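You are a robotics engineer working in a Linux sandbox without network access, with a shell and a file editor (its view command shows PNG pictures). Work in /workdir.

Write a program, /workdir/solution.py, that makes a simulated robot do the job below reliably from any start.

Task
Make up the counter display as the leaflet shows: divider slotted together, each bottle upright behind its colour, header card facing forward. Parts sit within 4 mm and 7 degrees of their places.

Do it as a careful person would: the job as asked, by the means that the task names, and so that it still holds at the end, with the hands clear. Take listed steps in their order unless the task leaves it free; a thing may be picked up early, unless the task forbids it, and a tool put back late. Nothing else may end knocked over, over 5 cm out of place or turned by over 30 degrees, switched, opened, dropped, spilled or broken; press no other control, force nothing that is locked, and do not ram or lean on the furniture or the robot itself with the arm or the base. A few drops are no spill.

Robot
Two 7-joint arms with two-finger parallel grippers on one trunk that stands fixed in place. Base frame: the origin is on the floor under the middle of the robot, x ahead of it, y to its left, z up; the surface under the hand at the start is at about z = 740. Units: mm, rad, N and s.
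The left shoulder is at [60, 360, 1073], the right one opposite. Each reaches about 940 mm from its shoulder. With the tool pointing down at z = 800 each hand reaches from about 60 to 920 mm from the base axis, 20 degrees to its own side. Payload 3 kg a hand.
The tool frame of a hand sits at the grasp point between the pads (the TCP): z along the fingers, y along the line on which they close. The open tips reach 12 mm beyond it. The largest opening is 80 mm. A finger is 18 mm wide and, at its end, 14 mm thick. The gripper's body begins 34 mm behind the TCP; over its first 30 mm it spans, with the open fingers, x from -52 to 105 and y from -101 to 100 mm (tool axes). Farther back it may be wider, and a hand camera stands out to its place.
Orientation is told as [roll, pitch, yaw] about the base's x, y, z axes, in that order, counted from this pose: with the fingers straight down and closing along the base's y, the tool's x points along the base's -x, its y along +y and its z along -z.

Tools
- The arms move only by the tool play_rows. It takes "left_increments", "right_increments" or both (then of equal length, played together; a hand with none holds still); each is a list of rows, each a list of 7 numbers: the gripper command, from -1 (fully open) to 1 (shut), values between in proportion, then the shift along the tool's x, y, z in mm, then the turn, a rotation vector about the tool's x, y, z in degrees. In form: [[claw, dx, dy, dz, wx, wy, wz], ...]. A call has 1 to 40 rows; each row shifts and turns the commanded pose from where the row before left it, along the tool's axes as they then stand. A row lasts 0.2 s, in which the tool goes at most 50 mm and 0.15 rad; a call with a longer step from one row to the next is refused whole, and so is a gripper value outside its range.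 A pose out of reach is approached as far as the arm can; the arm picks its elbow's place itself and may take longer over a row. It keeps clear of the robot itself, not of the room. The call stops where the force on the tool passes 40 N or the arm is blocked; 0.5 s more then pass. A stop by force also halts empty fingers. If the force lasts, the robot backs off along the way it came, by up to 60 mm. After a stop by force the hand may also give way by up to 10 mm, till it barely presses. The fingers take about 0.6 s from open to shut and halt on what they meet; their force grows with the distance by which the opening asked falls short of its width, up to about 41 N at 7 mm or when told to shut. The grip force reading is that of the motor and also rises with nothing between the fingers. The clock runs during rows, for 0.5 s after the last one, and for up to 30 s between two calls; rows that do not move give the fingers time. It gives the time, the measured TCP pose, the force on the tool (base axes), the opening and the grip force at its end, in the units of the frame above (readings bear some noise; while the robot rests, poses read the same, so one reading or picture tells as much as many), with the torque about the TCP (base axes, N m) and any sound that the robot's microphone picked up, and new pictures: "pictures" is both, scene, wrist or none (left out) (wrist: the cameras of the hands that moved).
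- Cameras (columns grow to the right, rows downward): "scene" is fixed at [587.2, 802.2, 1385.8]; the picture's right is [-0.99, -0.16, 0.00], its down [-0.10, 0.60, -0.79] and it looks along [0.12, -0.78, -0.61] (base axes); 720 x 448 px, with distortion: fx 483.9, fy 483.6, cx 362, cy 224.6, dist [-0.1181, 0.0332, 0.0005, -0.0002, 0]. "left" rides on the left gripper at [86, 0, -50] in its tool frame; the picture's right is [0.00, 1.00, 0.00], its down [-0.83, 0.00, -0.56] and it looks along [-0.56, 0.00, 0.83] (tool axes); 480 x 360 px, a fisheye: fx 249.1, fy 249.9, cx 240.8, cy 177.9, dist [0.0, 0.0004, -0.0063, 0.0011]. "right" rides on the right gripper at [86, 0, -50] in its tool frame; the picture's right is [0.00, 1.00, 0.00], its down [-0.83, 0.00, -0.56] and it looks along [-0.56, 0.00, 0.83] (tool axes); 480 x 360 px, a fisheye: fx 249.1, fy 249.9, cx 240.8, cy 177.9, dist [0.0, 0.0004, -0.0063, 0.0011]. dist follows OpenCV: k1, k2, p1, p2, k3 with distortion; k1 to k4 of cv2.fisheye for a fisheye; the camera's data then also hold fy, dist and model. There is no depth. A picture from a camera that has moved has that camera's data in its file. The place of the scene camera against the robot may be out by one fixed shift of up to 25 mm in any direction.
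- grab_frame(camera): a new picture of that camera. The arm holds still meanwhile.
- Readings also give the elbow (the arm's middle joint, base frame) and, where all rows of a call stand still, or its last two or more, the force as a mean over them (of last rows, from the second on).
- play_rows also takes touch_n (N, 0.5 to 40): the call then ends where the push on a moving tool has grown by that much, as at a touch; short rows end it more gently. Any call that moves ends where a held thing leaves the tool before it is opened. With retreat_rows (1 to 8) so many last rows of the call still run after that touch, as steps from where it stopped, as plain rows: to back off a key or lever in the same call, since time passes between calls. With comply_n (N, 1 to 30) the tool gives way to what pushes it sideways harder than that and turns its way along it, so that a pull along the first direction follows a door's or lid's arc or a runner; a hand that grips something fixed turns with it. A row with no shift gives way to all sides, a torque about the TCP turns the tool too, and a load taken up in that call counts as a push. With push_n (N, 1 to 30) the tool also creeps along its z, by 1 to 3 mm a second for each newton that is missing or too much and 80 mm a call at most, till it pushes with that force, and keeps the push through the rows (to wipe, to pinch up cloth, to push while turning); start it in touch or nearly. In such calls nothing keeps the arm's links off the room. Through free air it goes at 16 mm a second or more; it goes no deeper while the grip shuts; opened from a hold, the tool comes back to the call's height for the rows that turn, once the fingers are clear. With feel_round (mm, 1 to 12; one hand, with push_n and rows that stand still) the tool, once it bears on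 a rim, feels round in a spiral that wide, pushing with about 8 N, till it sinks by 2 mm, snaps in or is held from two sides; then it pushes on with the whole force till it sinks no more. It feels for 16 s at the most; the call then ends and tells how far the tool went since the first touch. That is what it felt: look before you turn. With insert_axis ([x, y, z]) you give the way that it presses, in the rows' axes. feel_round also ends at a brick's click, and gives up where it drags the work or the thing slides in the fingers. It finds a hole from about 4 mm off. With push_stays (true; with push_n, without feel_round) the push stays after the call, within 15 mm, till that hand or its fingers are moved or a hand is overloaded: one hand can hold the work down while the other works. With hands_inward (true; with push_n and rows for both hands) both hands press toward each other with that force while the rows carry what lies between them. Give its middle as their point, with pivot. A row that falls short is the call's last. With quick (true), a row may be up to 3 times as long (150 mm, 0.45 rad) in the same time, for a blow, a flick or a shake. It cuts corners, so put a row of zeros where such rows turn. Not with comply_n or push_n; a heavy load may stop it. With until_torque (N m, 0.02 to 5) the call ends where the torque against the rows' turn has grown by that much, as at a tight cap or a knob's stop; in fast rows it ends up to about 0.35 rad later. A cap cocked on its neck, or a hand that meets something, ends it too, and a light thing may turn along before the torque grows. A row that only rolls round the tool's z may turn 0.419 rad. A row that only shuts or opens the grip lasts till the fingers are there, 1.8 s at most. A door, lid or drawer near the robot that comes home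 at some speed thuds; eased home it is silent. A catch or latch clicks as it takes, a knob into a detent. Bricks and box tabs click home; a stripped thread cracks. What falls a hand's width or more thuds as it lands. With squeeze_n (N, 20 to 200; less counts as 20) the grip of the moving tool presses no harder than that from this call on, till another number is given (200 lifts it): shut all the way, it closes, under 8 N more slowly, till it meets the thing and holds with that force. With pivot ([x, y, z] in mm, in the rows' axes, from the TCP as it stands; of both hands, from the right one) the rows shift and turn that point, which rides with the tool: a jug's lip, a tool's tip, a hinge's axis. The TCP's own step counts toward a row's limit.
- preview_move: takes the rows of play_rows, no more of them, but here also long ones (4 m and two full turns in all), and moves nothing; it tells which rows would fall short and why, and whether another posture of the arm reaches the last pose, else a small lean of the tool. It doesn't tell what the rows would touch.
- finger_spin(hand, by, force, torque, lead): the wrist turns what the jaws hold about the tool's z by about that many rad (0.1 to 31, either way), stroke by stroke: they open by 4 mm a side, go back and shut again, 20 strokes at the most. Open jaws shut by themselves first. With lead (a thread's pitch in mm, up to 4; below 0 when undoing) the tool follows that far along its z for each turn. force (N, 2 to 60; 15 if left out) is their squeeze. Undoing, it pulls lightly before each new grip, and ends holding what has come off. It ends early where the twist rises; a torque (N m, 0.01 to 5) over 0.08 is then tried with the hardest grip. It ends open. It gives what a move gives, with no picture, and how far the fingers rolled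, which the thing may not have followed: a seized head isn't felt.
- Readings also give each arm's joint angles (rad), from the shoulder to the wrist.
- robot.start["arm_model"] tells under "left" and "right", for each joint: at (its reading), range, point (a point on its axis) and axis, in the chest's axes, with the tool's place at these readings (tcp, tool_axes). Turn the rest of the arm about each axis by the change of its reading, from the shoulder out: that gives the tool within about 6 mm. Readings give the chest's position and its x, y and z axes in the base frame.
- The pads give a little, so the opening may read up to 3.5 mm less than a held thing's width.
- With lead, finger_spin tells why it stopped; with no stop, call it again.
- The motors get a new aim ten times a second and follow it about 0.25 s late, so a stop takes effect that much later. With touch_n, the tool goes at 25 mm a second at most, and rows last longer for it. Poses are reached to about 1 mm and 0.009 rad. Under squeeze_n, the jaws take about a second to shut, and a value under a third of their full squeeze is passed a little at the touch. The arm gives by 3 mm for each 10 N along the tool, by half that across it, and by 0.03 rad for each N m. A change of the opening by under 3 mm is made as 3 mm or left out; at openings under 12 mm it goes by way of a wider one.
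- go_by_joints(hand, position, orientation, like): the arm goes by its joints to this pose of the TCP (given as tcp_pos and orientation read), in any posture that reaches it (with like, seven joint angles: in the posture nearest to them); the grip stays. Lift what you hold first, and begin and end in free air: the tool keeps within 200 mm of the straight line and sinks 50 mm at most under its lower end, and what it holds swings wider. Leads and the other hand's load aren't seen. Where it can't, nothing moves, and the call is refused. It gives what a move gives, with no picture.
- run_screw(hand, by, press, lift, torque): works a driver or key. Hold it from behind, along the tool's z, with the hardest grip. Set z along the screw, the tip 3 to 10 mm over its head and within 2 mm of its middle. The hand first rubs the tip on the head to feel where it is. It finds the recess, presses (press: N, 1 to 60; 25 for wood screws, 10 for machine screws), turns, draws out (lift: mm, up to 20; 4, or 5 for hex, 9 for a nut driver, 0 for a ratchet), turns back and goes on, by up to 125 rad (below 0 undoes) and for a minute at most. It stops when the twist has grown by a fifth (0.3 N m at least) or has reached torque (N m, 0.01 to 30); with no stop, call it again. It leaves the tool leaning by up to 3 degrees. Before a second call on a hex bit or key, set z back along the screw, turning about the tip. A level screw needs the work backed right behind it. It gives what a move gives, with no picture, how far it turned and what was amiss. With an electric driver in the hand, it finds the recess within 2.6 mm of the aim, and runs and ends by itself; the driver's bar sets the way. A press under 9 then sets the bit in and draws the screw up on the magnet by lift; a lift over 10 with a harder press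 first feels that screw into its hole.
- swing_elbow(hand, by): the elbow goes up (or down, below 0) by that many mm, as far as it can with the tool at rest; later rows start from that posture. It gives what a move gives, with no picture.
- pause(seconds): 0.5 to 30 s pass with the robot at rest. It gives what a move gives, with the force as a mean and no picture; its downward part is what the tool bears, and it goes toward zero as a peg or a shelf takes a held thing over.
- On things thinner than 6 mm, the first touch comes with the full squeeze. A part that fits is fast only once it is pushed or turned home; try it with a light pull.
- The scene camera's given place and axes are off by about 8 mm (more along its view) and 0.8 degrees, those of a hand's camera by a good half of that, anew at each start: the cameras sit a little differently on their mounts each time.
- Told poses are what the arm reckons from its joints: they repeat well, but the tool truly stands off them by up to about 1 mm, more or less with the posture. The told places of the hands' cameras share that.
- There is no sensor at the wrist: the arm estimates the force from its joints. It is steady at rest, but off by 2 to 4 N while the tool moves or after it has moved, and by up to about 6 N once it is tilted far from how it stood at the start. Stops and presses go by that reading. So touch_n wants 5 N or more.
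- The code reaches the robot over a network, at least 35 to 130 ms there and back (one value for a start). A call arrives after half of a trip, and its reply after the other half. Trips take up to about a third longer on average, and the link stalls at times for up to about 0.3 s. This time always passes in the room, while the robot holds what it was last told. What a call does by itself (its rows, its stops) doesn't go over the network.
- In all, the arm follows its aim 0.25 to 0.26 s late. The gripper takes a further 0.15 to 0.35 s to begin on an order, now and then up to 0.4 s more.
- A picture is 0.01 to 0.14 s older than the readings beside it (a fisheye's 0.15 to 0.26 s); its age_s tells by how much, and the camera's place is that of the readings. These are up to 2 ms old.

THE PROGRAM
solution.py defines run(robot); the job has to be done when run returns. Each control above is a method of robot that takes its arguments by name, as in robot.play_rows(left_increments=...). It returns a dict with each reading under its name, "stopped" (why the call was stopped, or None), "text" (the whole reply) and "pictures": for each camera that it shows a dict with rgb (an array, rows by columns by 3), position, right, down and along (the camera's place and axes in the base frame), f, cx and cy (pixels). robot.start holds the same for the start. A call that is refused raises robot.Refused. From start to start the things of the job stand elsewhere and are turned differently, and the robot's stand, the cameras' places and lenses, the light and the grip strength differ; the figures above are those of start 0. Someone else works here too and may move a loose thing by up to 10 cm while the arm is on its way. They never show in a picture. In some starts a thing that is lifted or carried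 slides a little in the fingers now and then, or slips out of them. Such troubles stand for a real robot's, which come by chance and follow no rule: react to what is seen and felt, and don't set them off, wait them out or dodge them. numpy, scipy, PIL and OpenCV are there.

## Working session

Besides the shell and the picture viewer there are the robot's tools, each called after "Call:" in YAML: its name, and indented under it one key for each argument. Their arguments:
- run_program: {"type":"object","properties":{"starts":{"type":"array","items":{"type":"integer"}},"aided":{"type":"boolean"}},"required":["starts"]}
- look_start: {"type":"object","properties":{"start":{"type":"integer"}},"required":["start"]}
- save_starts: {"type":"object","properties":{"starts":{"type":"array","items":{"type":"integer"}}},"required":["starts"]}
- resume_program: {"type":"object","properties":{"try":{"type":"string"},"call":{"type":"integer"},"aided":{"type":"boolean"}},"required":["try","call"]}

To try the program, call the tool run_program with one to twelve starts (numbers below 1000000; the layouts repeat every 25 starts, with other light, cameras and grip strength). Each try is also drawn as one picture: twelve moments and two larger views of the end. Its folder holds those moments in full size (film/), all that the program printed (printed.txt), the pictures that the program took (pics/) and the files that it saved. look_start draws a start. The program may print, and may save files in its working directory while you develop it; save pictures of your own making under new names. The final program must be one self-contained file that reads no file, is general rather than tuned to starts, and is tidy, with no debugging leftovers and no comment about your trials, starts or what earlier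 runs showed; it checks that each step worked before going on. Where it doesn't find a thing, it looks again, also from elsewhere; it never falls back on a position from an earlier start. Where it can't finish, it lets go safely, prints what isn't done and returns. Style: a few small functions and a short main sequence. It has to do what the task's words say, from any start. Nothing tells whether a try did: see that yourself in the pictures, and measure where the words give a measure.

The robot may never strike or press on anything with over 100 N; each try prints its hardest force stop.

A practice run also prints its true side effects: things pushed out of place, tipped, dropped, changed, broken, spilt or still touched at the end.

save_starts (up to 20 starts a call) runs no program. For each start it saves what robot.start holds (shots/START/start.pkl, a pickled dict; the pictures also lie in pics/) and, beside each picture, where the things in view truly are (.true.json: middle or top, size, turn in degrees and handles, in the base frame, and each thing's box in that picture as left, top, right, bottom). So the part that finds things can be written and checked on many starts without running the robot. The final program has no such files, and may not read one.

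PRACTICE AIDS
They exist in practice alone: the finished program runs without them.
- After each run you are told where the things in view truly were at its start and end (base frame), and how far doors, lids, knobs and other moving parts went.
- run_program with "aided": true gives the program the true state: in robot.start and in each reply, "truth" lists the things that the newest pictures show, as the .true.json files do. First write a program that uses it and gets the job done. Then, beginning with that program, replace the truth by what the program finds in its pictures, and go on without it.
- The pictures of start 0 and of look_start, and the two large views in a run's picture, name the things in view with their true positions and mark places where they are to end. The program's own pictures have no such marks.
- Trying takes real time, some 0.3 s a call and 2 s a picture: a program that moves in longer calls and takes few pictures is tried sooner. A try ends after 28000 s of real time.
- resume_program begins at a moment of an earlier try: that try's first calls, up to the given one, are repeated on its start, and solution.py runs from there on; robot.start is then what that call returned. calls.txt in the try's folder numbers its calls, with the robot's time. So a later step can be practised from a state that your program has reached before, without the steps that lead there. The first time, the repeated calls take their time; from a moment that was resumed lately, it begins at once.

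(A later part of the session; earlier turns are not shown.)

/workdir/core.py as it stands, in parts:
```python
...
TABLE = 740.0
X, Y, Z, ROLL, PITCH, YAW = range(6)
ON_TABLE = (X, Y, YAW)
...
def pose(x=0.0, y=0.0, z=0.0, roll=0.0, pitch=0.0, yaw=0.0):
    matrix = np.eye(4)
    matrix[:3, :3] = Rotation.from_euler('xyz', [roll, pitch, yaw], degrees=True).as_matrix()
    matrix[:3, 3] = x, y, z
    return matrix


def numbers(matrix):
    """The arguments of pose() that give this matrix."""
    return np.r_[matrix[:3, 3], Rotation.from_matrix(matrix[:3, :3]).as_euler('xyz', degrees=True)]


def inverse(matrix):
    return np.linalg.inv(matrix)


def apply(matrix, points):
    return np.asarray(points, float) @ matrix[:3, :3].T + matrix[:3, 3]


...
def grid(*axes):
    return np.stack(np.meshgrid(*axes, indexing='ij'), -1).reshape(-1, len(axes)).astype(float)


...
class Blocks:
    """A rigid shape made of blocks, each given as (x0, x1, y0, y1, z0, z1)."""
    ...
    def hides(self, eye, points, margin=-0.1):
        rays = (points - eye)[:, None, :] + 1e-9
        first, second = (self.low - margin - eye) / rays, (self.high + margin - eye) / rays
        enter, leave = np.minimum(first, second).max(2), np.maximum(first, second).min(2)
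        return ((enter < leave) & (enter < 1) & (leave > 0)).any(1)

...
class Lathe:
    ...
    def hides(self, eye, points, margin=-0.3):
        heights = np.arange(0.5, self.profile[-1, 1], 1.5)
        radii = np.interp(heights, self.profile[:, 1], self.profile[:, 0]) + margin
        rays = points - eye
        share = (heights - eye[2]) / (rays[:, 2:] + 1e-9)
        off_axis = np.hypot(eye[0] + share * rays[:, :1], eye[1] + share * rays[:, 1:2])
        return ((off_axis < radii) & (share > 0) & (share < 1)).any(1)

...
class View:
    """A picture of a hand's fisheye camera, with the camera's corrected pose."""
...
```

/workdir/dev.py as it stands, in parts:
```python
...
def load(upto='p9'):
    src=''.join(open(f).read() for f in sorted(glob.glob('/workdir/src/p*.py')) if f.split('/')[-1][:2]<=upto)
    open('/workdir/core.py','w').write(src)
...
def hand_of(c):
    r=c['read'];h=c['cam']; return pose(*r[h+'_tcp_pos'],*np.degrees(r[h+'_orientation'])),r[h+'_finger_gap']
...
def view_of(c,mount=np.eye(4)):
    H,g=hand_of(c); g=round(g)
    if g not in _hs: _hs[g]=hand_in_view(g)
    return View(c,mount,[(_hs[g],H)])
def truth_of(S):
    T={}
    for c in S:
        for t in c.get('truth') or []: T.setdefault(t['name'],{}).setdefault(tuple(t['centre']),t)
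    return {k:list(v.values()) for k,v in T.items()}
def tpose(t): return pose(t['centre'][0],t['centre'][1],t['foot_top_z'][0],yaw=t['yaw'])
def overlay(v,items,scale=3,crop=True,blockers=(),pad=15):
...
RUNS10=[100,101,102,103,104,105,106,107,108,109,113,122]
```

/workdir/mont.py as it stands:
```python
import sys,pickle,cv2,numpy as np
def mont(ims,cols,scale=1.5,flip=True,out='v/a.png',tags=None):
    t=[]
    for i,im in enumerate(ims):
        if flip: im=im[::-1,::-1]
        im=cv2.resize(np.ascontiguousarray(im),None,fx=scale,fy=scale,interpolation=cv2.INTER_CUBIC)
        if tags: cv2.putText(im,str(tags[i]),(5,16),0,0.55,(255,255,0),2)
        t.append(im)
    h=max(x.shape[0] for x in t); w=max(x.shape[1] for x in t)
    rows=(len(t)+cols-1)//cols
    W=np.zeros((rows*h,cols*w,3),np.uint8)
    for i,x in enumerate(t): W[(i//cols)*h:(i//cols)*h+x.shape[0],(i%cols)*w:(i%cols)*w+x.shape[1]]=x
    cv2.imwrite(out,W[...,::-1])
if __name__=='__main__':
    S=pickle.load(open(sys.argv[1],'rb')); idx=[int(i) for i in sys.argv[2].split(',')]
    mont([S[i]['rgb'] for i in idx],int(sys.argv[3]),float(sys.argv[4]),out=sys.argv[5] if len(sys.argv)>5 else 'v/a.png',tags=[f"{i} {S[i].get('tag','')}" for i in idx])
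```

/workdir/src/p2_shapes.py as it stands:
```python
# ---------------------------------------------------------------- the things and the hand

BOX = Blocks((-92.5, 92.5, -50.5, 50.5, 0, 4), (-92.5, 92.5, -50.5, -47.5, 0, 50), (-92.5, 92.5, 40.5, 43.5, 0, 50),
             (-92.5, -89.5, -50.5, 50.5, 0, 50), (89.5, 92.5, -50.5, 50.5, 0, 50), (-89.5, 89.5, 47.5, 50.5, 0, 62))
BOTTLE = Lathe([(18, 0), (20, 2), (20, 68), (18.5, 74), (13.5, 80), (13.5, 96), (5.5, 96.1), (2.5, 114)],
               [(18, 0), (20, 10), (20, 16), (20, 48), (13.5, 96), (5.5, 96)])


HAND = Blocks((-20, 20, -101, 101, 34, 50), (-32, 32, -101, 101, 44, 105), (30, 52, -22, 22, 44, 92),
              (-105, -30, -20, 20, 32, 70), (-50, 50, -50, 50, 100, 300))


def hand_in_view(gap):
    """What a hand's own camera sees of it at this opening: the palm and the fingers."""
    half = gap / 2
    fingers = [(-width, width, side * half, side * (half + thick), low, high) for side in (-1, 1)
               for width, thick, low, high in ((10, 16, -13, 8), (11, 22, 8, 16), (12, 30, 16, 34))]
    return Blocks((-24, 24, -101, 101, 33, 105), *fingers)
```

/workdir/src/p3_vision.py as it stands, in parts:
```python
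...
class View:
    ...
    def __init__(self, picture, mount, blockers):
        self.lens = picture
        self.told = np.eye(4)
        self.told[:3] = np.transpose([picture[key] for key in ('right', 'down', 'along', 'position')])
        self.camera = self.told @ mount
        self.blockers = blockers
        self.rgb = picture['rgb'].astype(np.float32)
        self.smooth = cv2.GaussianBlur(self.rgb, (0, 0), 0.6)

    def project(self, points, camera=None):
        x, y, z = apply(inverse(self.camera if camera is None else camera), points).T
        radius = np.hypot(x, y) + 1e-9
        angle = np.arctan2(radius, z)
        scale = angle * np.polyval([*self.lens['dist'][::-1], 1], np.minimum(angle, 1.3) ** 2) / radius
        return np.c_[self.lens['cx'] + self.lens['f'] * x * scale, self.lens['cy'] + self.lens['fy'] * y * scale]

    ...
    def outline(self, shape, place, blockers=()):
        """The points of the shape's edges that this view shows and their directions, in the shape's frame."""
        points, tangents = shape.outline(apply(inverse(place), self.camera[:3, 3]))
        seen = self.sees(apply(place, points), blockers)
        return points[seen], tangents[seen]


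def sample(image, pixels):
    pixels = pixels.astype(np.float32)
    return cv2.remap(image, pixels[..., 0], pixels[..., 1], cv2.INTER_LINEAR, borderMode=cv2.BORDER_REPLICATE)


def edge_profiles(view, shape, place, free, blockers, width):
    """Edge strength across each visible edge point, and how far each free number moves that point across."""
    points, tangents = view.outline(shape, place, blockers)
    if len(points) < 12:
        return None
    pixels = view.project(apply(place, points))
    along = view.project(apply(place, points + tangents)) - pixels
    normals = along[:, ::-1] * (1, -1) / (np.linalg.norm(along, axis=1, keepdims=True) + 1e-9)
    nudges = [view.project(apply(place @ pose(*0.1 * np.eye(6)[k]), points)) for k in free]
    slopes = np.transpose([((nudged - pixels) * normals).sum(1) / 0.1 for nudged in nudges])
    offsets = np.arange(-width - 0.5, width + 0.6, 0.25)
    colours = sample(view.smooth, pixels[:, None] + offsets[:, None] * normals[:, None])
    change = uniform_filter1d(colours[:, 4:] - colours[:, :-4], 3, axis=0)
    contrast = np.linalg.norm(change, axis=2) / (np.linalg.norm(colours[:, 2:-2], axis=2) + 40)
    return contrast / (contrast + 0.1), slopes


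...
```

View /workdir/v/a.png

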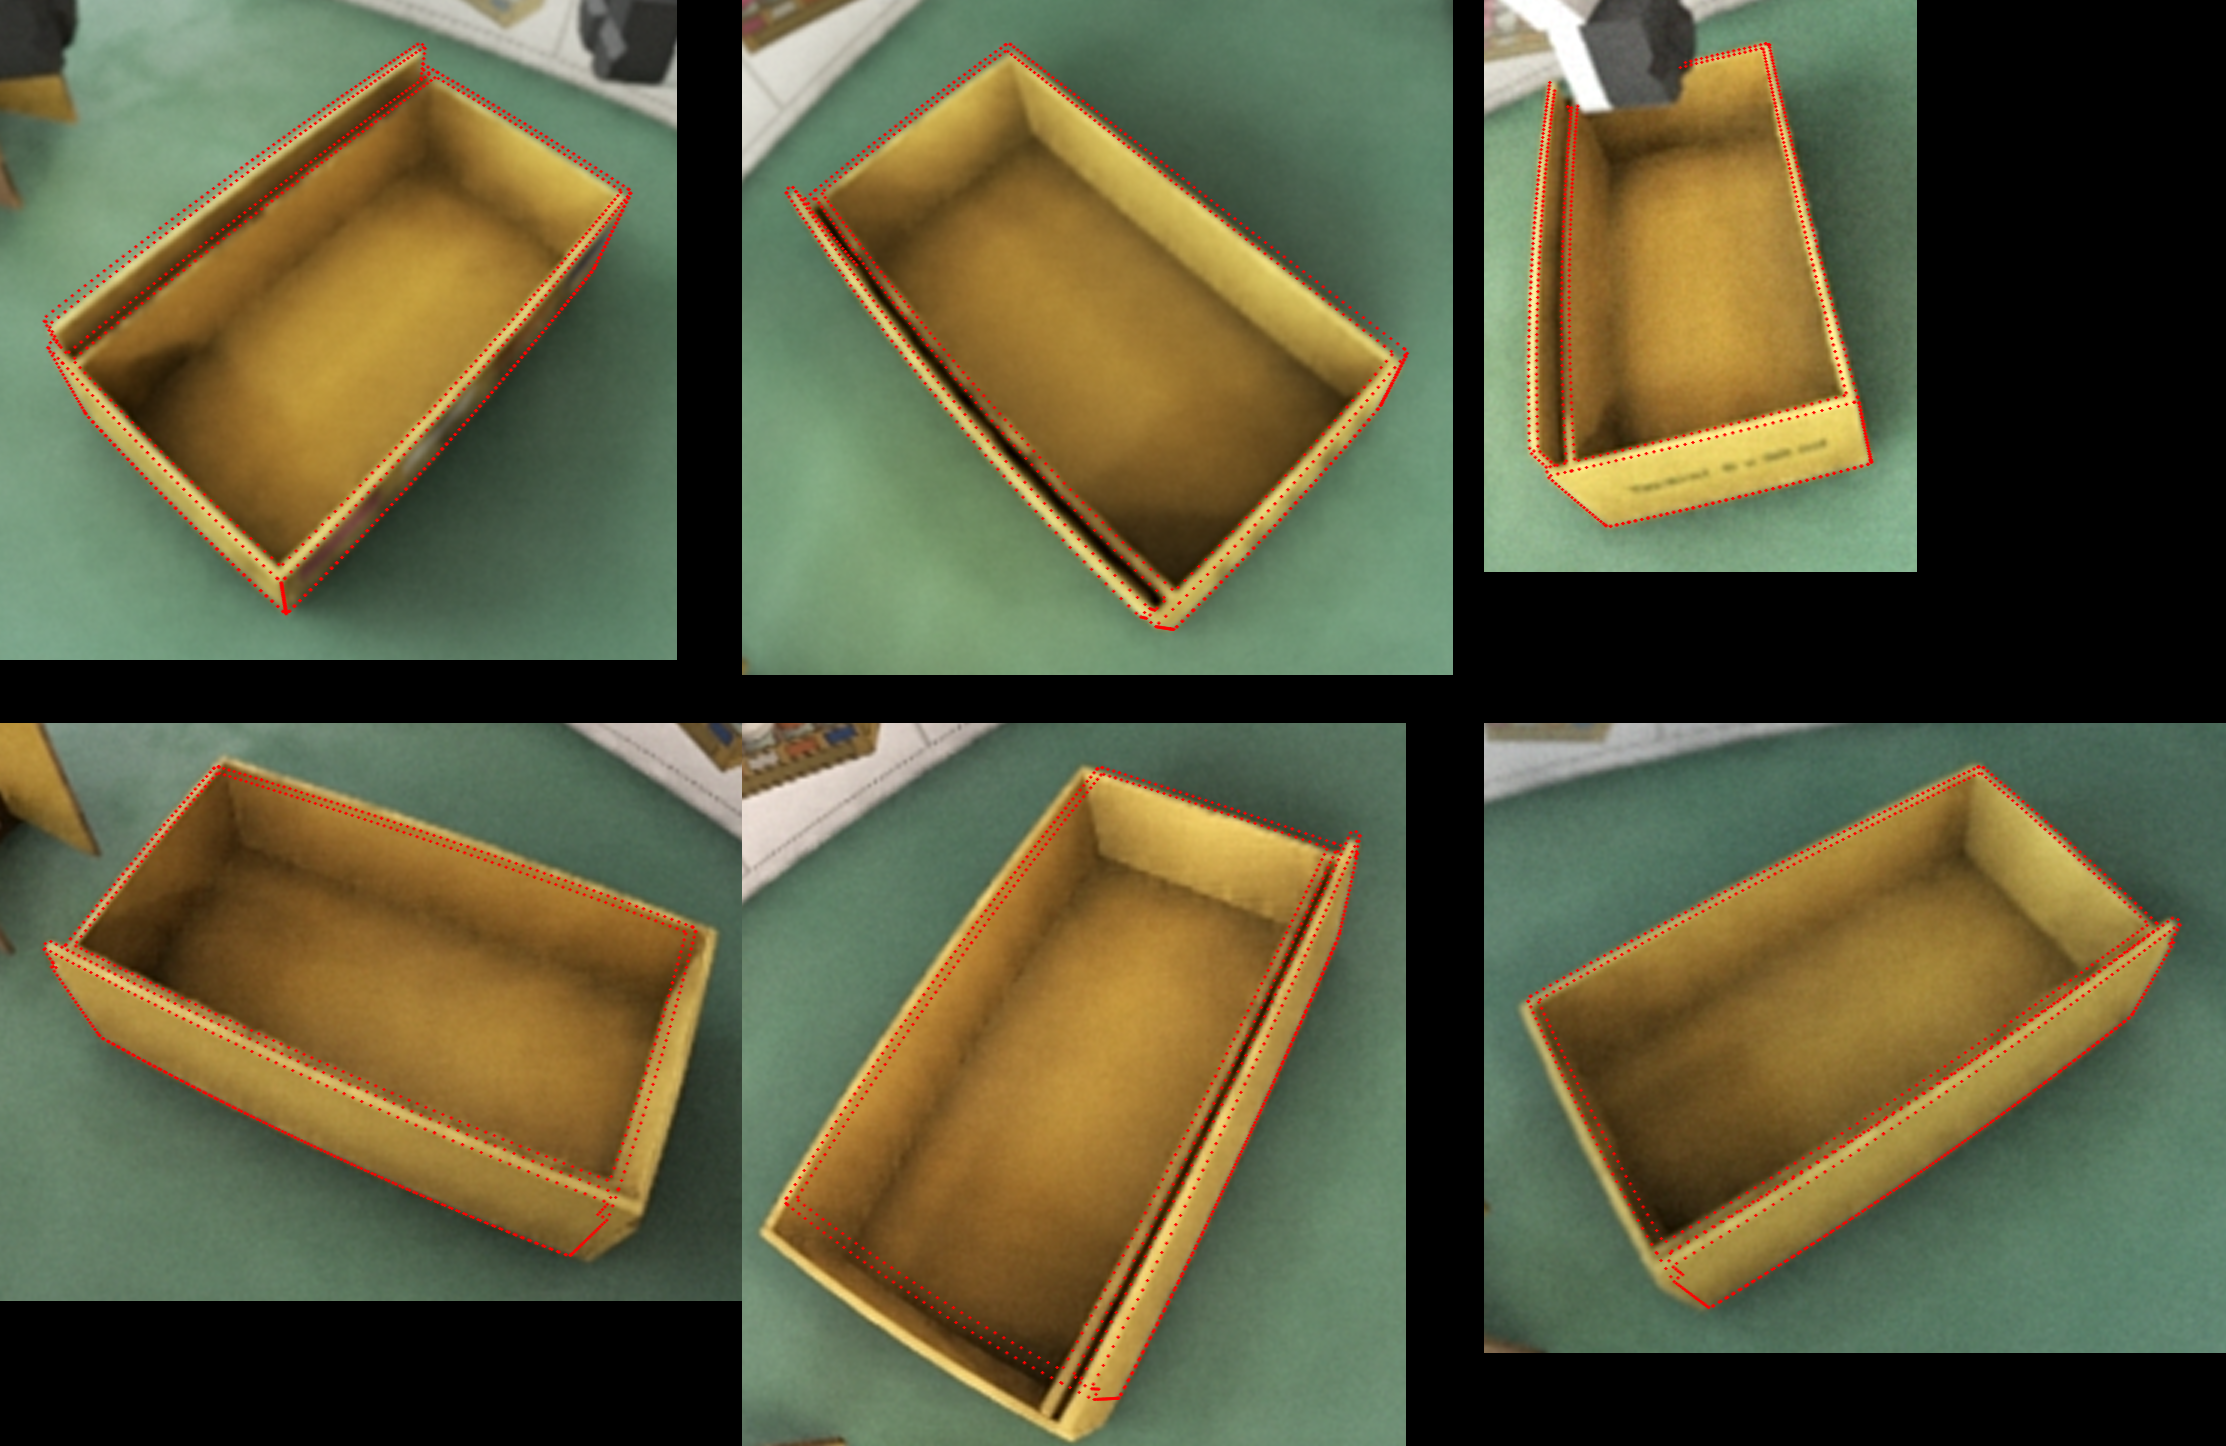

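View /workdir/v/b.png

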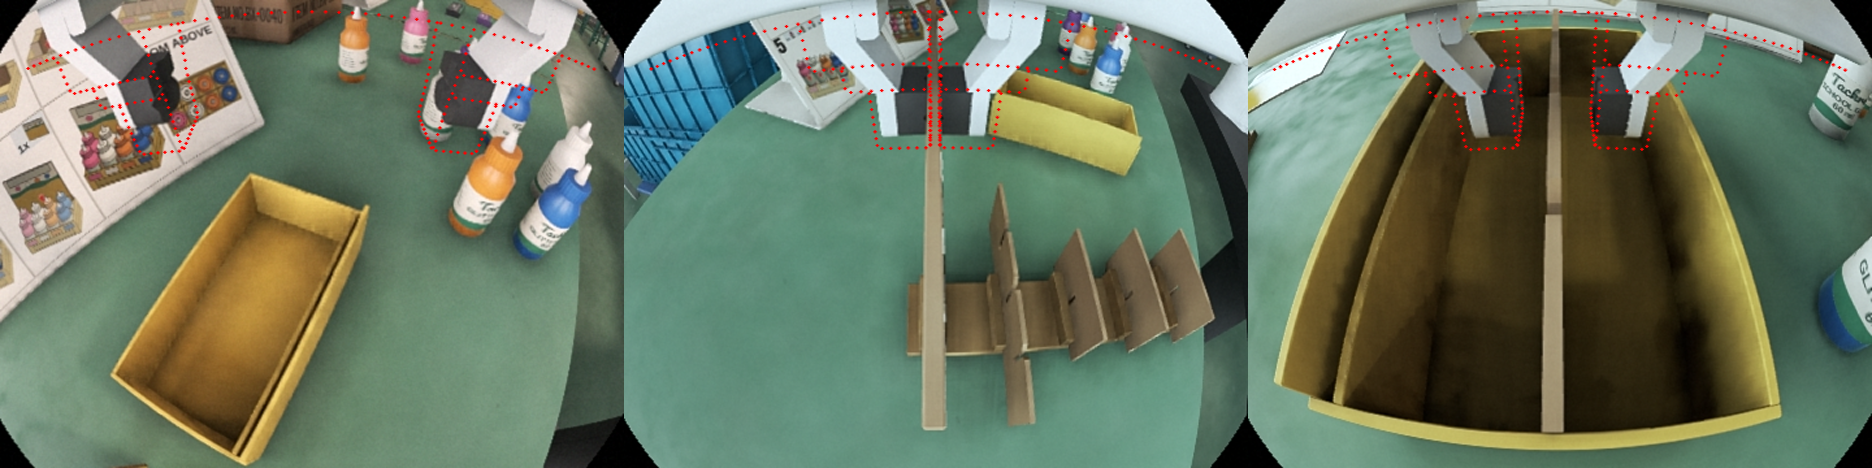

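```bash
cd /workdir; python3 - <<'E'
s=open('src/p3_vision.py').read()
a=s.index('def edge_profiles')
s=s[:a]+'''def silhouette(view, shape, place, points, tangents):
    """Those edge points that have the shape on one side only, directed so that it is always the same side."""
    eye = apply(inverse(place), view.camera[:3, 3])
    side = np.cross(tangents, points - eye)
    side *= 0.5 / (np.linalg.norm(side, axis=1, keepdims=True) + 1e-9)
    left, right = (shape.hides(eye, eye + 9 * (points + sign * side - eye)) for sign in (1, -1))
    return points[left != right], (tangents * np.where(left, -1, 1)[:, None])[left != right]


def edge_profiles(view, shape, place, free, blockers, width, by_colour):
    """Edge strength across each visible edge point, and how far each free number moves that point across.

    With by_colour, only the border between a yellow or brown shape and its background counts.
    """
    points, tangents = view.outline(shape, place, blockers)
    if by_colour:
        points, tangents = silhouette(view, shape, place, points, tangents)
    if len(points) < 12:
        return None
    pixels = view.project(apply(place, points))
    along = view.project(apply(place, points + tangents)) - pixels
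    normals = along[:, ::-1] * (1, -1) / (np.linalg.norm(along, axis=1, keepdims=True) + 1e-9)
    nudges = [view.project(apply(shifted(place, [axis], 0.1), points)) for axis in free]
    slopes = np.transpose([((nudged - pixels) * normals).sum(1) / 0.1 for nudged in nudges])
    across = pixels[:, None] + np.arange(-width - 0.5, width + 0.6, 0.25)[:, None] * normals[:, None]
    if by_colour:
        warmth = sample(view.warmth, across)
        contrast = np.maximum(warmth[:, :-4] - warmth[:, 4:], 0)
    else:
        colours = sample(view.smooth, across)
        change = uniform_filter1d(colours[:, 4:] - colours[:, :-4], 3, axis=0)
        contrast = np.linalg.norm(change, axis=2) / (np.linalg.norm(colours[:, 2:-2], axis=2) + 40)
    return contrast / (contrast + 0.1), slopes


def shifted(place, axes, amounts):
    change = np.zeros(6)
    change[list(axes)] = amounts
    return place @ pose(*change)


def search_edges(view, shape, place, spans, blockers=(), by_colour=False):
    """The pose within the spans (a dict by axis) at which the shape's edges lie best on those of the picture."""
    width = 30
    found = edge_profiles(view, shape, place, spans, blockers, width, by_colour)
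    if found is None:
        return place
    strength, slopes = (each[::1 + len(found[0]) // 250] for each in found)
    strength = strength - uniform_filter1d(strength, 29, axis=1)
    limits = np.array(list(spans.values()), float)
    steps = np.maximum(1 / (np.percentile(np.abs(slopes), 80, axis=0) + 1e-6), limits / 14)
    trials = grid(*(np.arange(-count, count + 1) for count in limits // steps)) * steps
    columns = np.clip(np.rint((trials @ slopes.T + width) * 4).astype(int), 0, 8 * width)
    return shifted(place, spans, trials[strength[np.arange(len(slopes)), columns].sum(1).argmax()])


def fit(view, shape, place, free, blockers=(), by_colour=False):
    """Fits the free numbers of the pose to the picture. Gives the pose and the share of edges that match."""
    for tolerance in (8, 6, 4, 2, 1) if by_colour else (1.2, 0.9, 0.7, 0.5, 0.5):
        width = int(2 + 2 * tolerance)
        found = edge_profiles(view, shape, place, free, blockers, width, by_colour)
        if found is None:
            return place, 0.0
        strength, slopes = found
        offsets = np.arange(1 - 4 * width, 4 * width) / 4
        before, here, after = strength[:, :-2], strength[:, 1:-1], strength[:, 2:]
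        appeal = here * (here >= before) * (here > after) * np.exp(-0.5 * (offsets / (2 * tolerance)) ** 2)
        best = np.arange(len(here)), appeal.argmax(1)
        error = offsets[best[1]] + ((after - before) / (8 * (2 * here - before - after) + 1e-9))[best].clip(-0.2, 0.2)
        weighted = slopes.T * appeal[best] / (1 + (error / tolerance) ** 2)
        place = shifted(place, free, np.linalg.solve(weighted @ slopes + 0.02 * np.eye(len(free)), weighted @ error))
    return place, float(np.mean((np.abs(error) < 0.9) & (appeal[best] > 0.15)))


def calibrate(views, sightings):
    """The camera's mounting error and the box's pose that best explain where each view saw the box."""
    outlines = [view.outline(BOX, seen)[0][::4] for view, seen in zip(views, sightings)]
    pixels = [view.project(apply(seen, points)) for view, seen, points in zip(views, sightings, outlines)]
    x, y, _, _, _, yaw = numbers(sightings[0])

    def misfit(guess):
        mount, box = pose(*guess[:6]), pose(*guess[6:8], TABLE, yaw=guess[8])
        errors = [view.project(apply(box, points), view.told @ mount) - target
                  for view, points, target in zip(views, outlines, pixels)]
        return np.r_[np.concatenate(errors).ravel(), guess[:3] * 0.2, guess[3:6] * 2]

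    result = least_squares(misfit, [0, 0, 0, 0, 0, 0, x, y, yaw], loss='soft_l1', f_scale=0.5)
    return pose(*result.x[:6]), pose(*result.x[6:8], TABLE, yaw=result.x[8]), float(np.abs(result.fun).mean())


'''
s=s.replace('''        self.smooth = cv2.GaussianBlur(self.rgb, (0, 0), 0.6)
''','''        self.smooth = cv2.GaussianBlur(self.rgb, (0, 0), 0.6)
        red, green, blue = np.moveaxis(self.smooth, 2, 0)
        self.warmth = np.tanh(((2 * red - green - blue) / (red + green + blue + 20) - 0.04) / 0.2)
''')
open('src/p3_vision.py','w').write(s)
E
sed -i 's/(-24, 24, -101, 101, 33, 105)/(-20, 20, -101, 101, 34, 105)/; s/(10, 16, -13, 8)/(10, 16, -12, 8)/' src/p2_shapes.py
cat > t_a.py <<'E'
from dev import *
ims=[];CAL={}
for s in RUNS10:
    S=pickle.load(open(f'runs/010_start{s}/shots.pkl','rb')); T=truth_of(S); B=tpose(T['counter box'][0])
    for h,cs in(('left',S[4:7]),('right',S[7:10])):
        out=[];V=[];PP=[]
        for c in cs:
            v=view_of(c); r=[]
            for G in (B,B@pose(yaw=180)):
                P=search_edges(v,BOX,G,{X:12,Y:12,YAW:3},by_colour=True); P,q0=fit(v,BOX,P,range(6),by_colour=True); P,q=fit(v,BOX,P,range(6)); r.append((P,q0,q))
            out.append(f'{r[0][1]:.2f},{r[0][2]:.2f}/{r[1][1]:.2f},{r[1][2]:.2f}'); V.append(v); PP.append(r[0][0])
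        M,Bx,e=calibrate(V,PP); CAL[s,h]=M
        d=[]
        for c in cs:
            v=view_of(c,M); P,q=fit(v,BOX,Bx,ON_TABLE); d.append(numbers(inverse(Bx)@P)[[0,1,5]])
            if s in(100,122) and h=='left': ims.append(overlay(v,[(BOX,P)],2.5))
        print(s,h[0],*out,numbers(M),round(e,2),numbers(inverse(B)@Bx)[[0,1,5]],np.abs(d).max(0))
pickle.dump(CAL,open('cal10.pkl','wb'))
mont(ims,3,1,out='v/a.png')
E
python3 t_a.py
```

```text
100 l 0.97,0.83/0.72,0.59 0.96,0.72/0.72,0.55 0.96,0.66/0.70,0.54 [ 1.78 -0.33 -5.9  -0.52 -0.17 -0.03] 0.33 [ 1.2   1.21 -0.88] [0.29 0.22 0.16]
100 r 0.98,0.83/0.56,0.57 0.97,0.83/0.71,0.70 0.96,0.92/0.57,0.55 [ 0.65  5.34 -4.39 -0.04 -0.71  0.07] 0.33 [ 1.08 -1.53 -1.05] [1.01 0.34 0.22]
101 l 0.91,0.71/0.67,0.49 0.91,0.62/0.80,0.55 0.91,0.56/0.75,0.52 [ 4.77 -3.62 -6.54 -0.8   0.31  0.39] 0.33 [-0.3  -0.45 -0.39] [0.6  0.39 0.14]
101 r 0.94,0.72/0.62,0.53 0.91,0.73/0.67,0.50 0.96,0.82/0.93,0.74 [-1.77 -2.37  2.88  0.09 -0.06 -0.07] 0.36 [ 1.15 -0.61 -0.25] [0.89 0.46 0.4 ]
102 l 0.95,0.80/0.66,0.53 0.95,0.71/0.77,0.49 1.00,0.84/0.98,0.62 [ 0.82  4.32  5.53  0.64  0.   -0.08] 0.33 [-1.13 -0.2   0.05] [0.21 0.48 0.27]
102 r 0.95,0.72/0.81,0.50 0.94,0.77/0.67,0.52 0.92,0.84/0.50,0.55 [21.19 -1.48 -0.56 -1.98 -8.47 12.52] 0.48 [ -7.01  -6.5  -15.25] [0.49 0.57 0.23]
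103 l 0.98,0.91/0.63,0.43 0.95,0.93/0.68,0.59 0.97,0.83/0.66,0.61 [-1.44  0.4   3.28  0.04  0.15  0.88] 0.2 [-0.29  1.5  -0.44] [0.29 0.29 0.18]
103 r 0.97,0.91/0.73,0.55 0.97,0.96/0.68,0.58 0.99,0.83/0.61,0.61 [ 2.4  -2.87 -4.52  0.37  0.4   0.08] 0.13 [-1.17 -0.57 -0.21] [0.08 0.18 0.03]
104 l 0.88,0.66/0.62,0.48 0.90,0.66/0.58,0.46 0.98,0.69/0.93,0.75 [ 0.54 -2.91  4.5  -0.41  0.17  0.22] 0.16 [-0.87  0.74  0.24] [0.33 0.04 0.11]
104 r 0.97,0.77/0.60,0.42 0.97,0.95/0.88,0.80 0.96,0.82/0.47,0.33 [ 5.46 -0.93 -7.84  0.32  0.06 -0.04] 0.39 [-0.06 -1.38  0.13] [0.5  0.74 0.18]
105 l 0.97,0.84/0.63,0.61 0.95,0.75/0.85,0.65 1.00,0.90/0.86,0.75 [-3.04  3.74  0.49 -0.06  0.93 -0.01] 0.24 [-0.36  1.3   0.33] [0.44 0.35 0.08]
105 r 0.97,0.92/0.83,0.57 0.96,0.95/0.66,0.56 0.97,0.92/0.93,0.86 [ 2.4   0.91 -2.72 -0.05 -0.27 -0.12] 0.22 [ 0.73 -1.94 -1.13] [0.19 0.29 0.23]
106 l 0.94,0.86/0.61,0.46 0.91,0.82/0.85,0.55 0.97,0.79/0.68,0.57 [-2.87 -1.91 -0.16 -0.3   0.59  0.21] 0.33 [ 0.48 -0.05 -0.29] [0.23 0.36 0.2 ]
106 r 0.97,0.86/0.71,0.51 0.92,0.85/0.65,0.40 0.99,0.76/0.97,0.64 [-0.22  3.62 12.13 -0.48  0.06  0.17] 0.38 [-1.35 -0.57  0.57] [1.09 0.2  0.29]
107 l 0.96,0.89/0.73,0.57 0.97,0.69/0.76,0.70 0.99,0.80/0.62,0.69 [ 1.51 -2.34  3.18 -0.13 -0.23 -0.09] 0.29 [-0.35 -1.09  0.07] [0.31 0.24 0.14]
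107 r 0.91,0.77/0.86,0.67 0.97,0.87/0.80,0.60 0.97,0.97/0.87,0.69 [ 1.6  -1.56 -3.26  0.42 -0.09 -1.04] 0.61 [ 1.72 -0.2   0.44] [0.98 1.18 0.4 ]
108 l 0.92,0.86/0.65,0.43 0.92,0.68/0.79,0.67 0.93,0.72/0.68,0.52 [ -2.56 -10.21   6.06  -0.88  -0.7   -0.37] 0.29 [-0.34 -1.03  0.01] [0.25 0.24 0.13]
108 r 0.89,0.64/0.72,0.60 0.89,0.90/0.63,0.55 0.99,0.73/0.97,0.57 [ 0.92  3.79 -0.73 -0.33 -0.21 -0.24] 0.23 [ 0.82  1.24 -0.33] [0.58 0.17 0.28]
109 l 0.96,0.95/0.73,0.64 0.92,0.72/0.66,0.58 0.95,0.79/0.53,0.65 [ 1.22 -4.34 -0.35 -0.5  -0.03 -0.48] 0.34 [ 0.73 -1.49  0.28] [0.14 0.29 0.24]
109 r 0.97,0.73/0.61,0.62 0.99,0.87/0.68,0.59 1.00,0.99/0.94,0.73 [ 0.95  4.23 -0.93 -0.04  0.14  0.23] 0.27 [-1.76  1.31 -0.09] [0.37 0.46 0.35]
113 l 0.94,0.74/0.78,0.63 0.97,0.71/0.70,0.63 0.98,0.70/0.96,0.75 [-3.72  1.39  5.31 -0.63  0.09  0.25] 0.24 [-1.26 -0.89 -0.92] [0.41 0.36 0.19]
113 r 0.98,0.74/0.77,0.57 0.96,0.80/0.69,0.59 0.97,0.80/0.59,0.60 [-3.38 -2.78  1.87  0.17  0.04 -0.06] 0.39 [ 0.88 -0.34  0.11] [0.74 0.5  0.3 ]
122 l 0.98,0.94/0.64,0.50 0.98,0.93/0.68,0.58 0.97,0.85/0.55,0.68 [-1.62 -0.89 13.11 -0.02  0.06 -0.04] 0.16 [-0.15 -0.05  0.1 ] [0.14 0.2  0.15]
122 r 0.97,0.84/0.68,0.49 0.97,0.88/0.70,0.59 0.96,0.73/0.60,0.55 [-0.16 -2.91  4.34 -0.26  0.01  0.28] 0.28 [-0.78 -1.62 -0.28] [0.11 0.37 0.24]
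```

View /workdir/v/a.png

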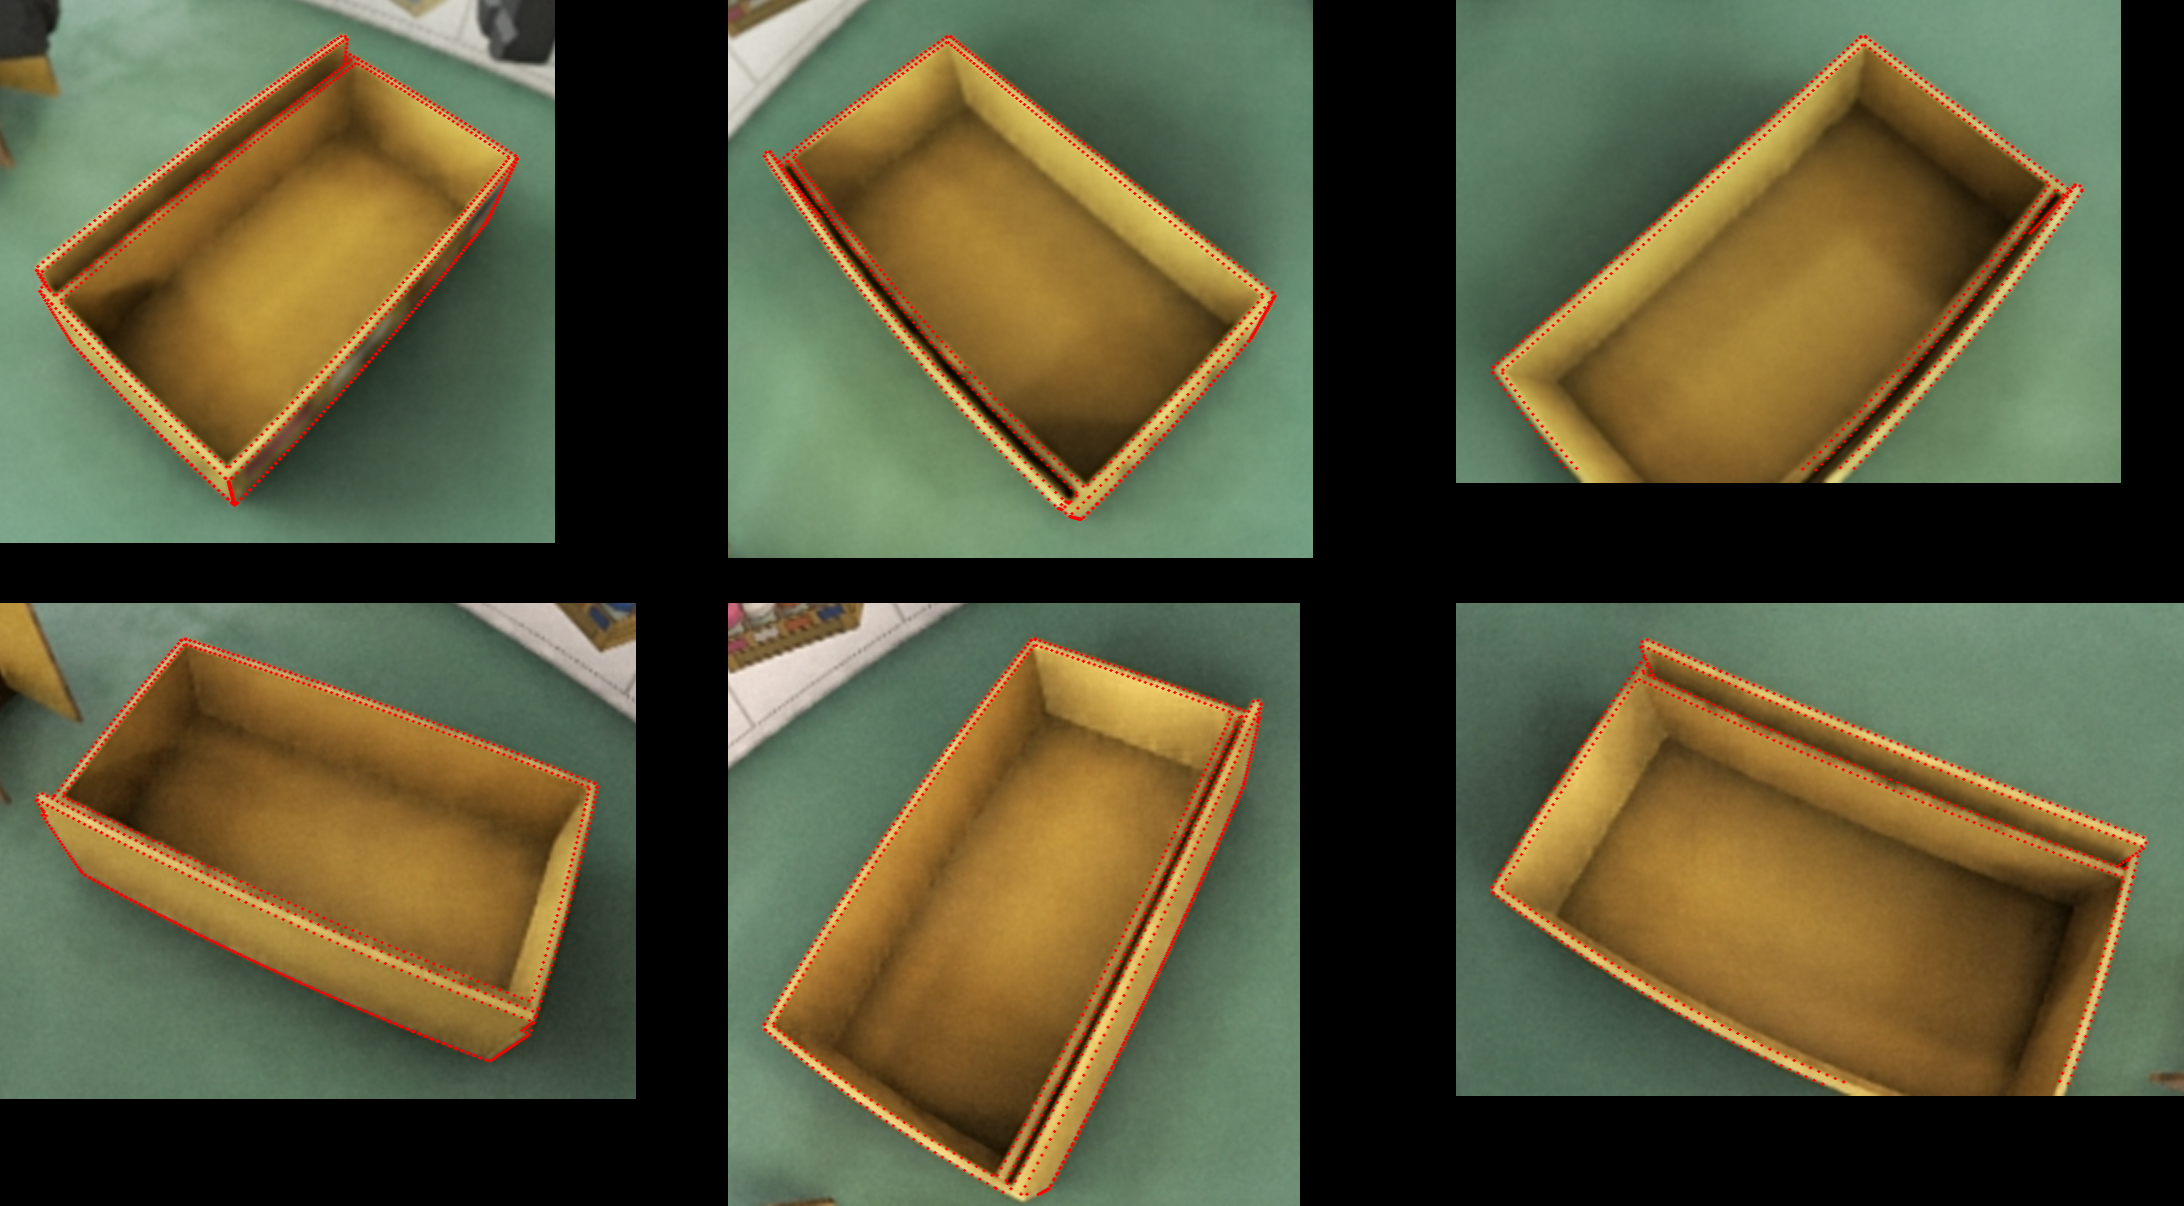

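```bash
cd /workdir; python3 - <<'E'
import pickle
for r in ('004','007','008'):
    S=pickle.load(open(f'runs/{r}_start4/shots.pkl','rb'))
    print(r,[(i,c['cam'][0],c['tag'],c['read'].get(c['cam']+'_finger_gap')) for i,c in enumerate(S)])
E
python3 mont.py runs/007_start4/shots.pkl 0,1,2,3,4,5,6,7 4 1.0 v/a.png
```

```text
004 [(0, 'l', 'leaf-150_200', None), (1, 'l', 'leaf-50_200', None), (2, 'l', 'leaf50_200', None), (3, 'l', 'leaf150_200', None), (4, 'l', 'leaf150_80', None), (5, 'l', 'leaf50_80', None), (6, 'l', 'leaf-50_80', None), (7, 'l', 'leaf-150_80', None), (8, 'l', 'box46_85', None), (9, 'l', 'box46_55', None), (10, 'l', 'box0_50', None), (11, 'l', 'box-44_50', None), (12, 'l', 'box-44_85', None), (13, 'l', 'stand21_55', None), (14, 'l', 'stand21_45', None), (15, 'l', 'stand21_70', None), (16, 'l', 'stand-30_55', None), (17, 'r', 'rbox90_55', None), (18, 'r', 'rbox136_50', None), (19, 'r', 'rbox100_45', None)]
007 [(0, 'l', '', 2.9), (1, 'l', '', 19.8), (2, 'l', '', 19.8), (3, 'l', '', 2.6), (4, 'l', '', 2.6), (5, 'l', '', 2.6), (6, 'l', '', 14.4), (7, 'l', '', 20.5), (8, 'l', '', 2.2), (9, 'l', '', 2.2), (10, 'l', '', 2.2), (11, 'l', '', 2.2), (12, 'l', '', 14.1), (13, 'l', '', 2.9), (14, 'l', '', 2.9), (15, 'l', '', 19.8)]
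008 [(0, 'l', '', 20.5), (1, 'l', '', 2.9), (2, 'l', 'hover', 2.9), (3, 'l', 'in', 2.9), (4, 'l', '0 held', 2.9), (5, 'l', '0 41.2', 24.0), (6, 'l', '0 43.8', 24.0), (7, 'l', '0 47.5', 24.0), (8, 'l', '0 53.1', 24.0), (9, 'l', '0 63.7', 24.0), (10, 'l', '0 84.3', 24.0), (11, 'l', '1 held', 0.0), (12, 'l', '1 88.8', 24.0), (13, 'l', '1 91.4', 24.0), (14, 'l', '1 95.0', 24.0), (15, 'l', '1 100.6', 24.0), (16, 'l', '1 111.2', 24.0), (17, 'l', '1 131.7', 24.0), (18, 'l', '2 held', 0.0), (19, 'l', '2 135.9', 24.0), (20, 'l', '2 138.5', 24.0), (21, 'l', '2 142.1', 24.0), (22, 'l', '2 147.7', 24.0), (23, 'l', '2 158.2', 24.0), (24, 'l', '2 178.8', 24.0), (25, 'l', '3 held', 0.0), (26, 'l', '3 182.9', 24.0), (27, 'l', '3 185.5', 24.0), (28, 'l', '3 189.1', 24.0), (29, 'l', '3 194.7', 24.0), (30, 'l', '3 205.3', 24.0), (31, 'l', '3 225.9', 24.0), (32, 'l', '4 held', 0.0), (33, 'l', '4 230.2', 24.0), (34, 'l', '4 232.8', 24.0), (35, 'l', '4 236.4', 24.0), (36, 'l', '4 242.0', 24.0), (37, 'l', '4 252.6', 24.0), (38, 'l', '4 273.2', 24.0), (39, 'l', '5 held', 0.0), (40, 'l', '5 277.3', 24.0), (41, 'l', '5 279.9', 24.0), (42, 'l', '5 283.5', 24.0), (43, 'l', '5 289.1', 24.0), (44, 'l', '5 299.7', 24.0), (45, 'l', '5 320.3', 24.0), (46, 'l', '6 held', 0.0), (47, 'l', '6 324.6', 24.0), (48, 'l', '6 327.2', 24.0), (49, 'l', '6 330.8', 24.0), (50, 'l', '6 336.4', 24.0), (51, 'l', '6 347.0', 24.0), (52, 'l', '6 367.8', 24.0)]
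```

View /workdir/v/a.png

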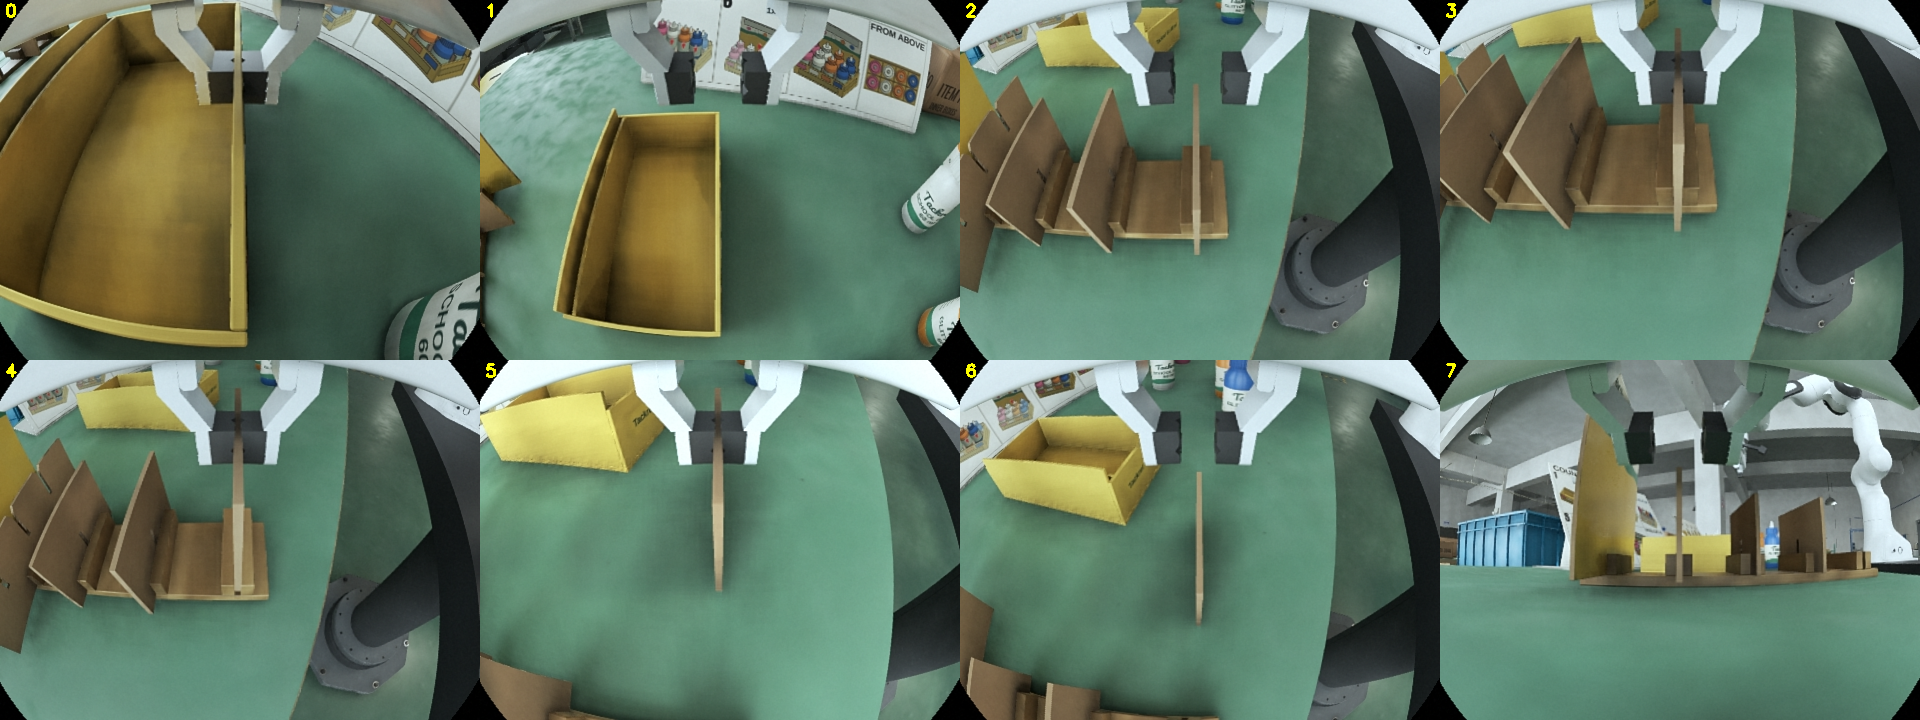

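```bash
cd /workdir; python3 - <<'E'
s=open('src/p2_shapes.py').read()
s=s.replace('''HAND = Blocks(''','''SLOTS = (-110, -55, 0, 55, 108)
STAND = Blocks((-30, 30, -130, 130, 0, 8),
               *((-30, 30, y + side * 1.8, y + side * 9.5, 8, 24) for y in SLOTS for side in (-1, 1)))
SHORT = Blocks((-43, 43, -1.5, 1.5, 29, 58), (-43, -2, -1.5, 1.5, 0, 58), (2, 43, -1.5, 1.5, 0, 58))
LONG = Blocks((-88.5, 88.5, -1.5, 1.5, 0, 29),
              *((x0, x1, -1.5, 1.5, 0, 58) for x0, x1 in ((-88.5, -47.3), (-43.3, -2), (2, 43.3), (47.3, 88.5))))
HEADER = Blocks((-88.5, 88.5, -1.5, 1.5, 0, 170))
HAND = Blocks(''')
open('src/p2_shapes.py','w').write(s)
E
cat > t_a.py <<'E'
from dev import *
S=pickle.load(open('runs/004_start4/shots.pkl','rb')); x=np.load('cal4.npy'); M=pose(*x[:3],*np.degrees(x[3:]))
G=pose(492,289,740,yaw=-69); ims=[]
def union(parts):
    b=[]
    for sh,off in parts:
        for lo,hi in zip(sh.low+off,sh.high+off): b.append(np.c_[lo,hi].ravel())
    return Blocks(*b)
ALL=union([(STAND,np.zeros(3))]+[(sh,np.array([0,y,8.])) for sh,y in zip((SHORT,SHORT,SHORT,LONG,HEADER),SLOTS)])
for i in (13,14,15,16):
    v=View(S[i],M,[]); P=search_edges(v,ALL,G,{X:12,Y:12,YAW:3},by_colour=True); P,q0=fit(v,ALL,P,ON_TABLE,by_colour=True); P,q=fit(v,ALL,P,ON_TABLE)
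    print(numbers(P),q0,q)
    for sh,y in zip((SHORT,SHORT,SHORT,LONG,HEADER),SLOTS):
        Q,q=fit(v,sh,P@pose(0,y,8),(X,Y,ROLL),[(ALL,P@pose(z=-0.0))][:0]+[(STAND,P)]); print('    ',numbers(inverse(P)@Q),round(q,2))
    if i in(15,16): ims.append(overlay(v,[(ALL,P)],3.2))
mont(ims,2,1,out='v/a.png')
CAL=pickle.load(open('cal10.pkl','rb')); ims=[]
for s in [103,105,109,113,122,100]:
    S=pickle.load(open(f'runs/010_start{s}/shots.pkl','rb')); T=truth_of(S)
    c=S[10+(s%2)]; v=view_of(c,CAL[s,'right']); H,_=hand_of(c)
    t=min([t for k in T if 'bottle' in k for t in T[k]],key=lambda t:np.hypot(*(t['centre'][:2]-H[:2,3])))
    G=pose(*t['centre'][:2],740); P=search_edges(v,BOTTLE,G,{X:6,Y:6}); P,q=fit(v,BOTTLE,P,(X,Y)); print(s,numbers(inverse(G)@P),q); ims.append(overlay(v,[(BOTTLE,P)],5.5,pad=3))
mont(ims,6,1,out='v/b.png')
E
python3 t_a.py
```

```text
[492.52 288.3  740.     0.     0.   -68.8 ] 0.8974654377880185 0.9077747989276139
     [   0.18 -110.23    8.     -0.16    0.     -0.  ] 0.97
     [  0.13 -55.56   8.    -0.54   0.    -0.  ] 0.96
     [-0.   -0.17  8.   -0.65  0.   -0.  ] 0.97
     [-0.17 55.    8.   -0.05  0.   -0.  ] 0.94
     [ -0.06 112.67   8.03   1.56   0.    -0.  ] 0.91
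[492.61 288.3  740.     0.     0.   -68.58] 0.8825688073394495 0.8928571428571429
     [  -0.01 -109.88    8.      0.15    0.      0.  ] 0.93
     [  0.01 -54.7    8.     0.59   0.    -0.  ] 0.88
     [ 0.19 -0.5   8.   -0.89  0.    0.  ] 0.73
     [ 0.1  55.04  8.    0.47  0.   -0.  ] 0.86
     [ -0.14 111.81   8.05   1.92   0.    -0.  ] 0.63
[492.5  288.56 740.     0.     0.   -68.6 ] 0.7884615384615384 0.81494140625
     [   0.33 -109.69    8.      0.16    0.     -0.  ] 0.99
     [  0.61 -55.01   8.    -0.22   0.     0.  ] 0.94
     [ 0.05 -0.2   8.   -0.09  0.    0.  ] 0.95
     [ 0.11 54.97  8.    0.    0.    0.  ] 0.93
     [  0.1  110.97   8.01   1.41   0.     0.  ] 0.89
[492.05 289.29 740.     0.     0.   -68.58] 0.8533333333333334 0.8293859649122807
     [  -0.05 -109.87    8.      0.12    0.     -0.  ] 0.95
     [ -0.47 -55.05   8.     0.1    0.     0.  ] 0.96
     [-0.31 -0.22  8.   -0.14  0.    0.  ] 0.93
     [ 0.13 54.99  8.    0.06  0.    0.  ] 0.9
     [  0.44 110.8    8.     0.85   0.     0.  ] 0.83
103 [-2.94 -1.11  0.    0.    0.    0.  ] 0.5899053627760252
105 [-1.28 -2.4   0.    0.    0.    0.  ] 0.6246056782334385
109 [-3.85  0.87  0.    0.    0.    0.  ] 0.5331230283911672
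113 [-3.01 -0.77  0.    0.    0.    0.  ] 0.6435331230283912
122 [-3.39 -0.93  0.    0.    0.    0.  ] 0.5141955835962145
100 [-3.32  0.    0.    0.    0.    0.  ] 0.5457413249211357
```

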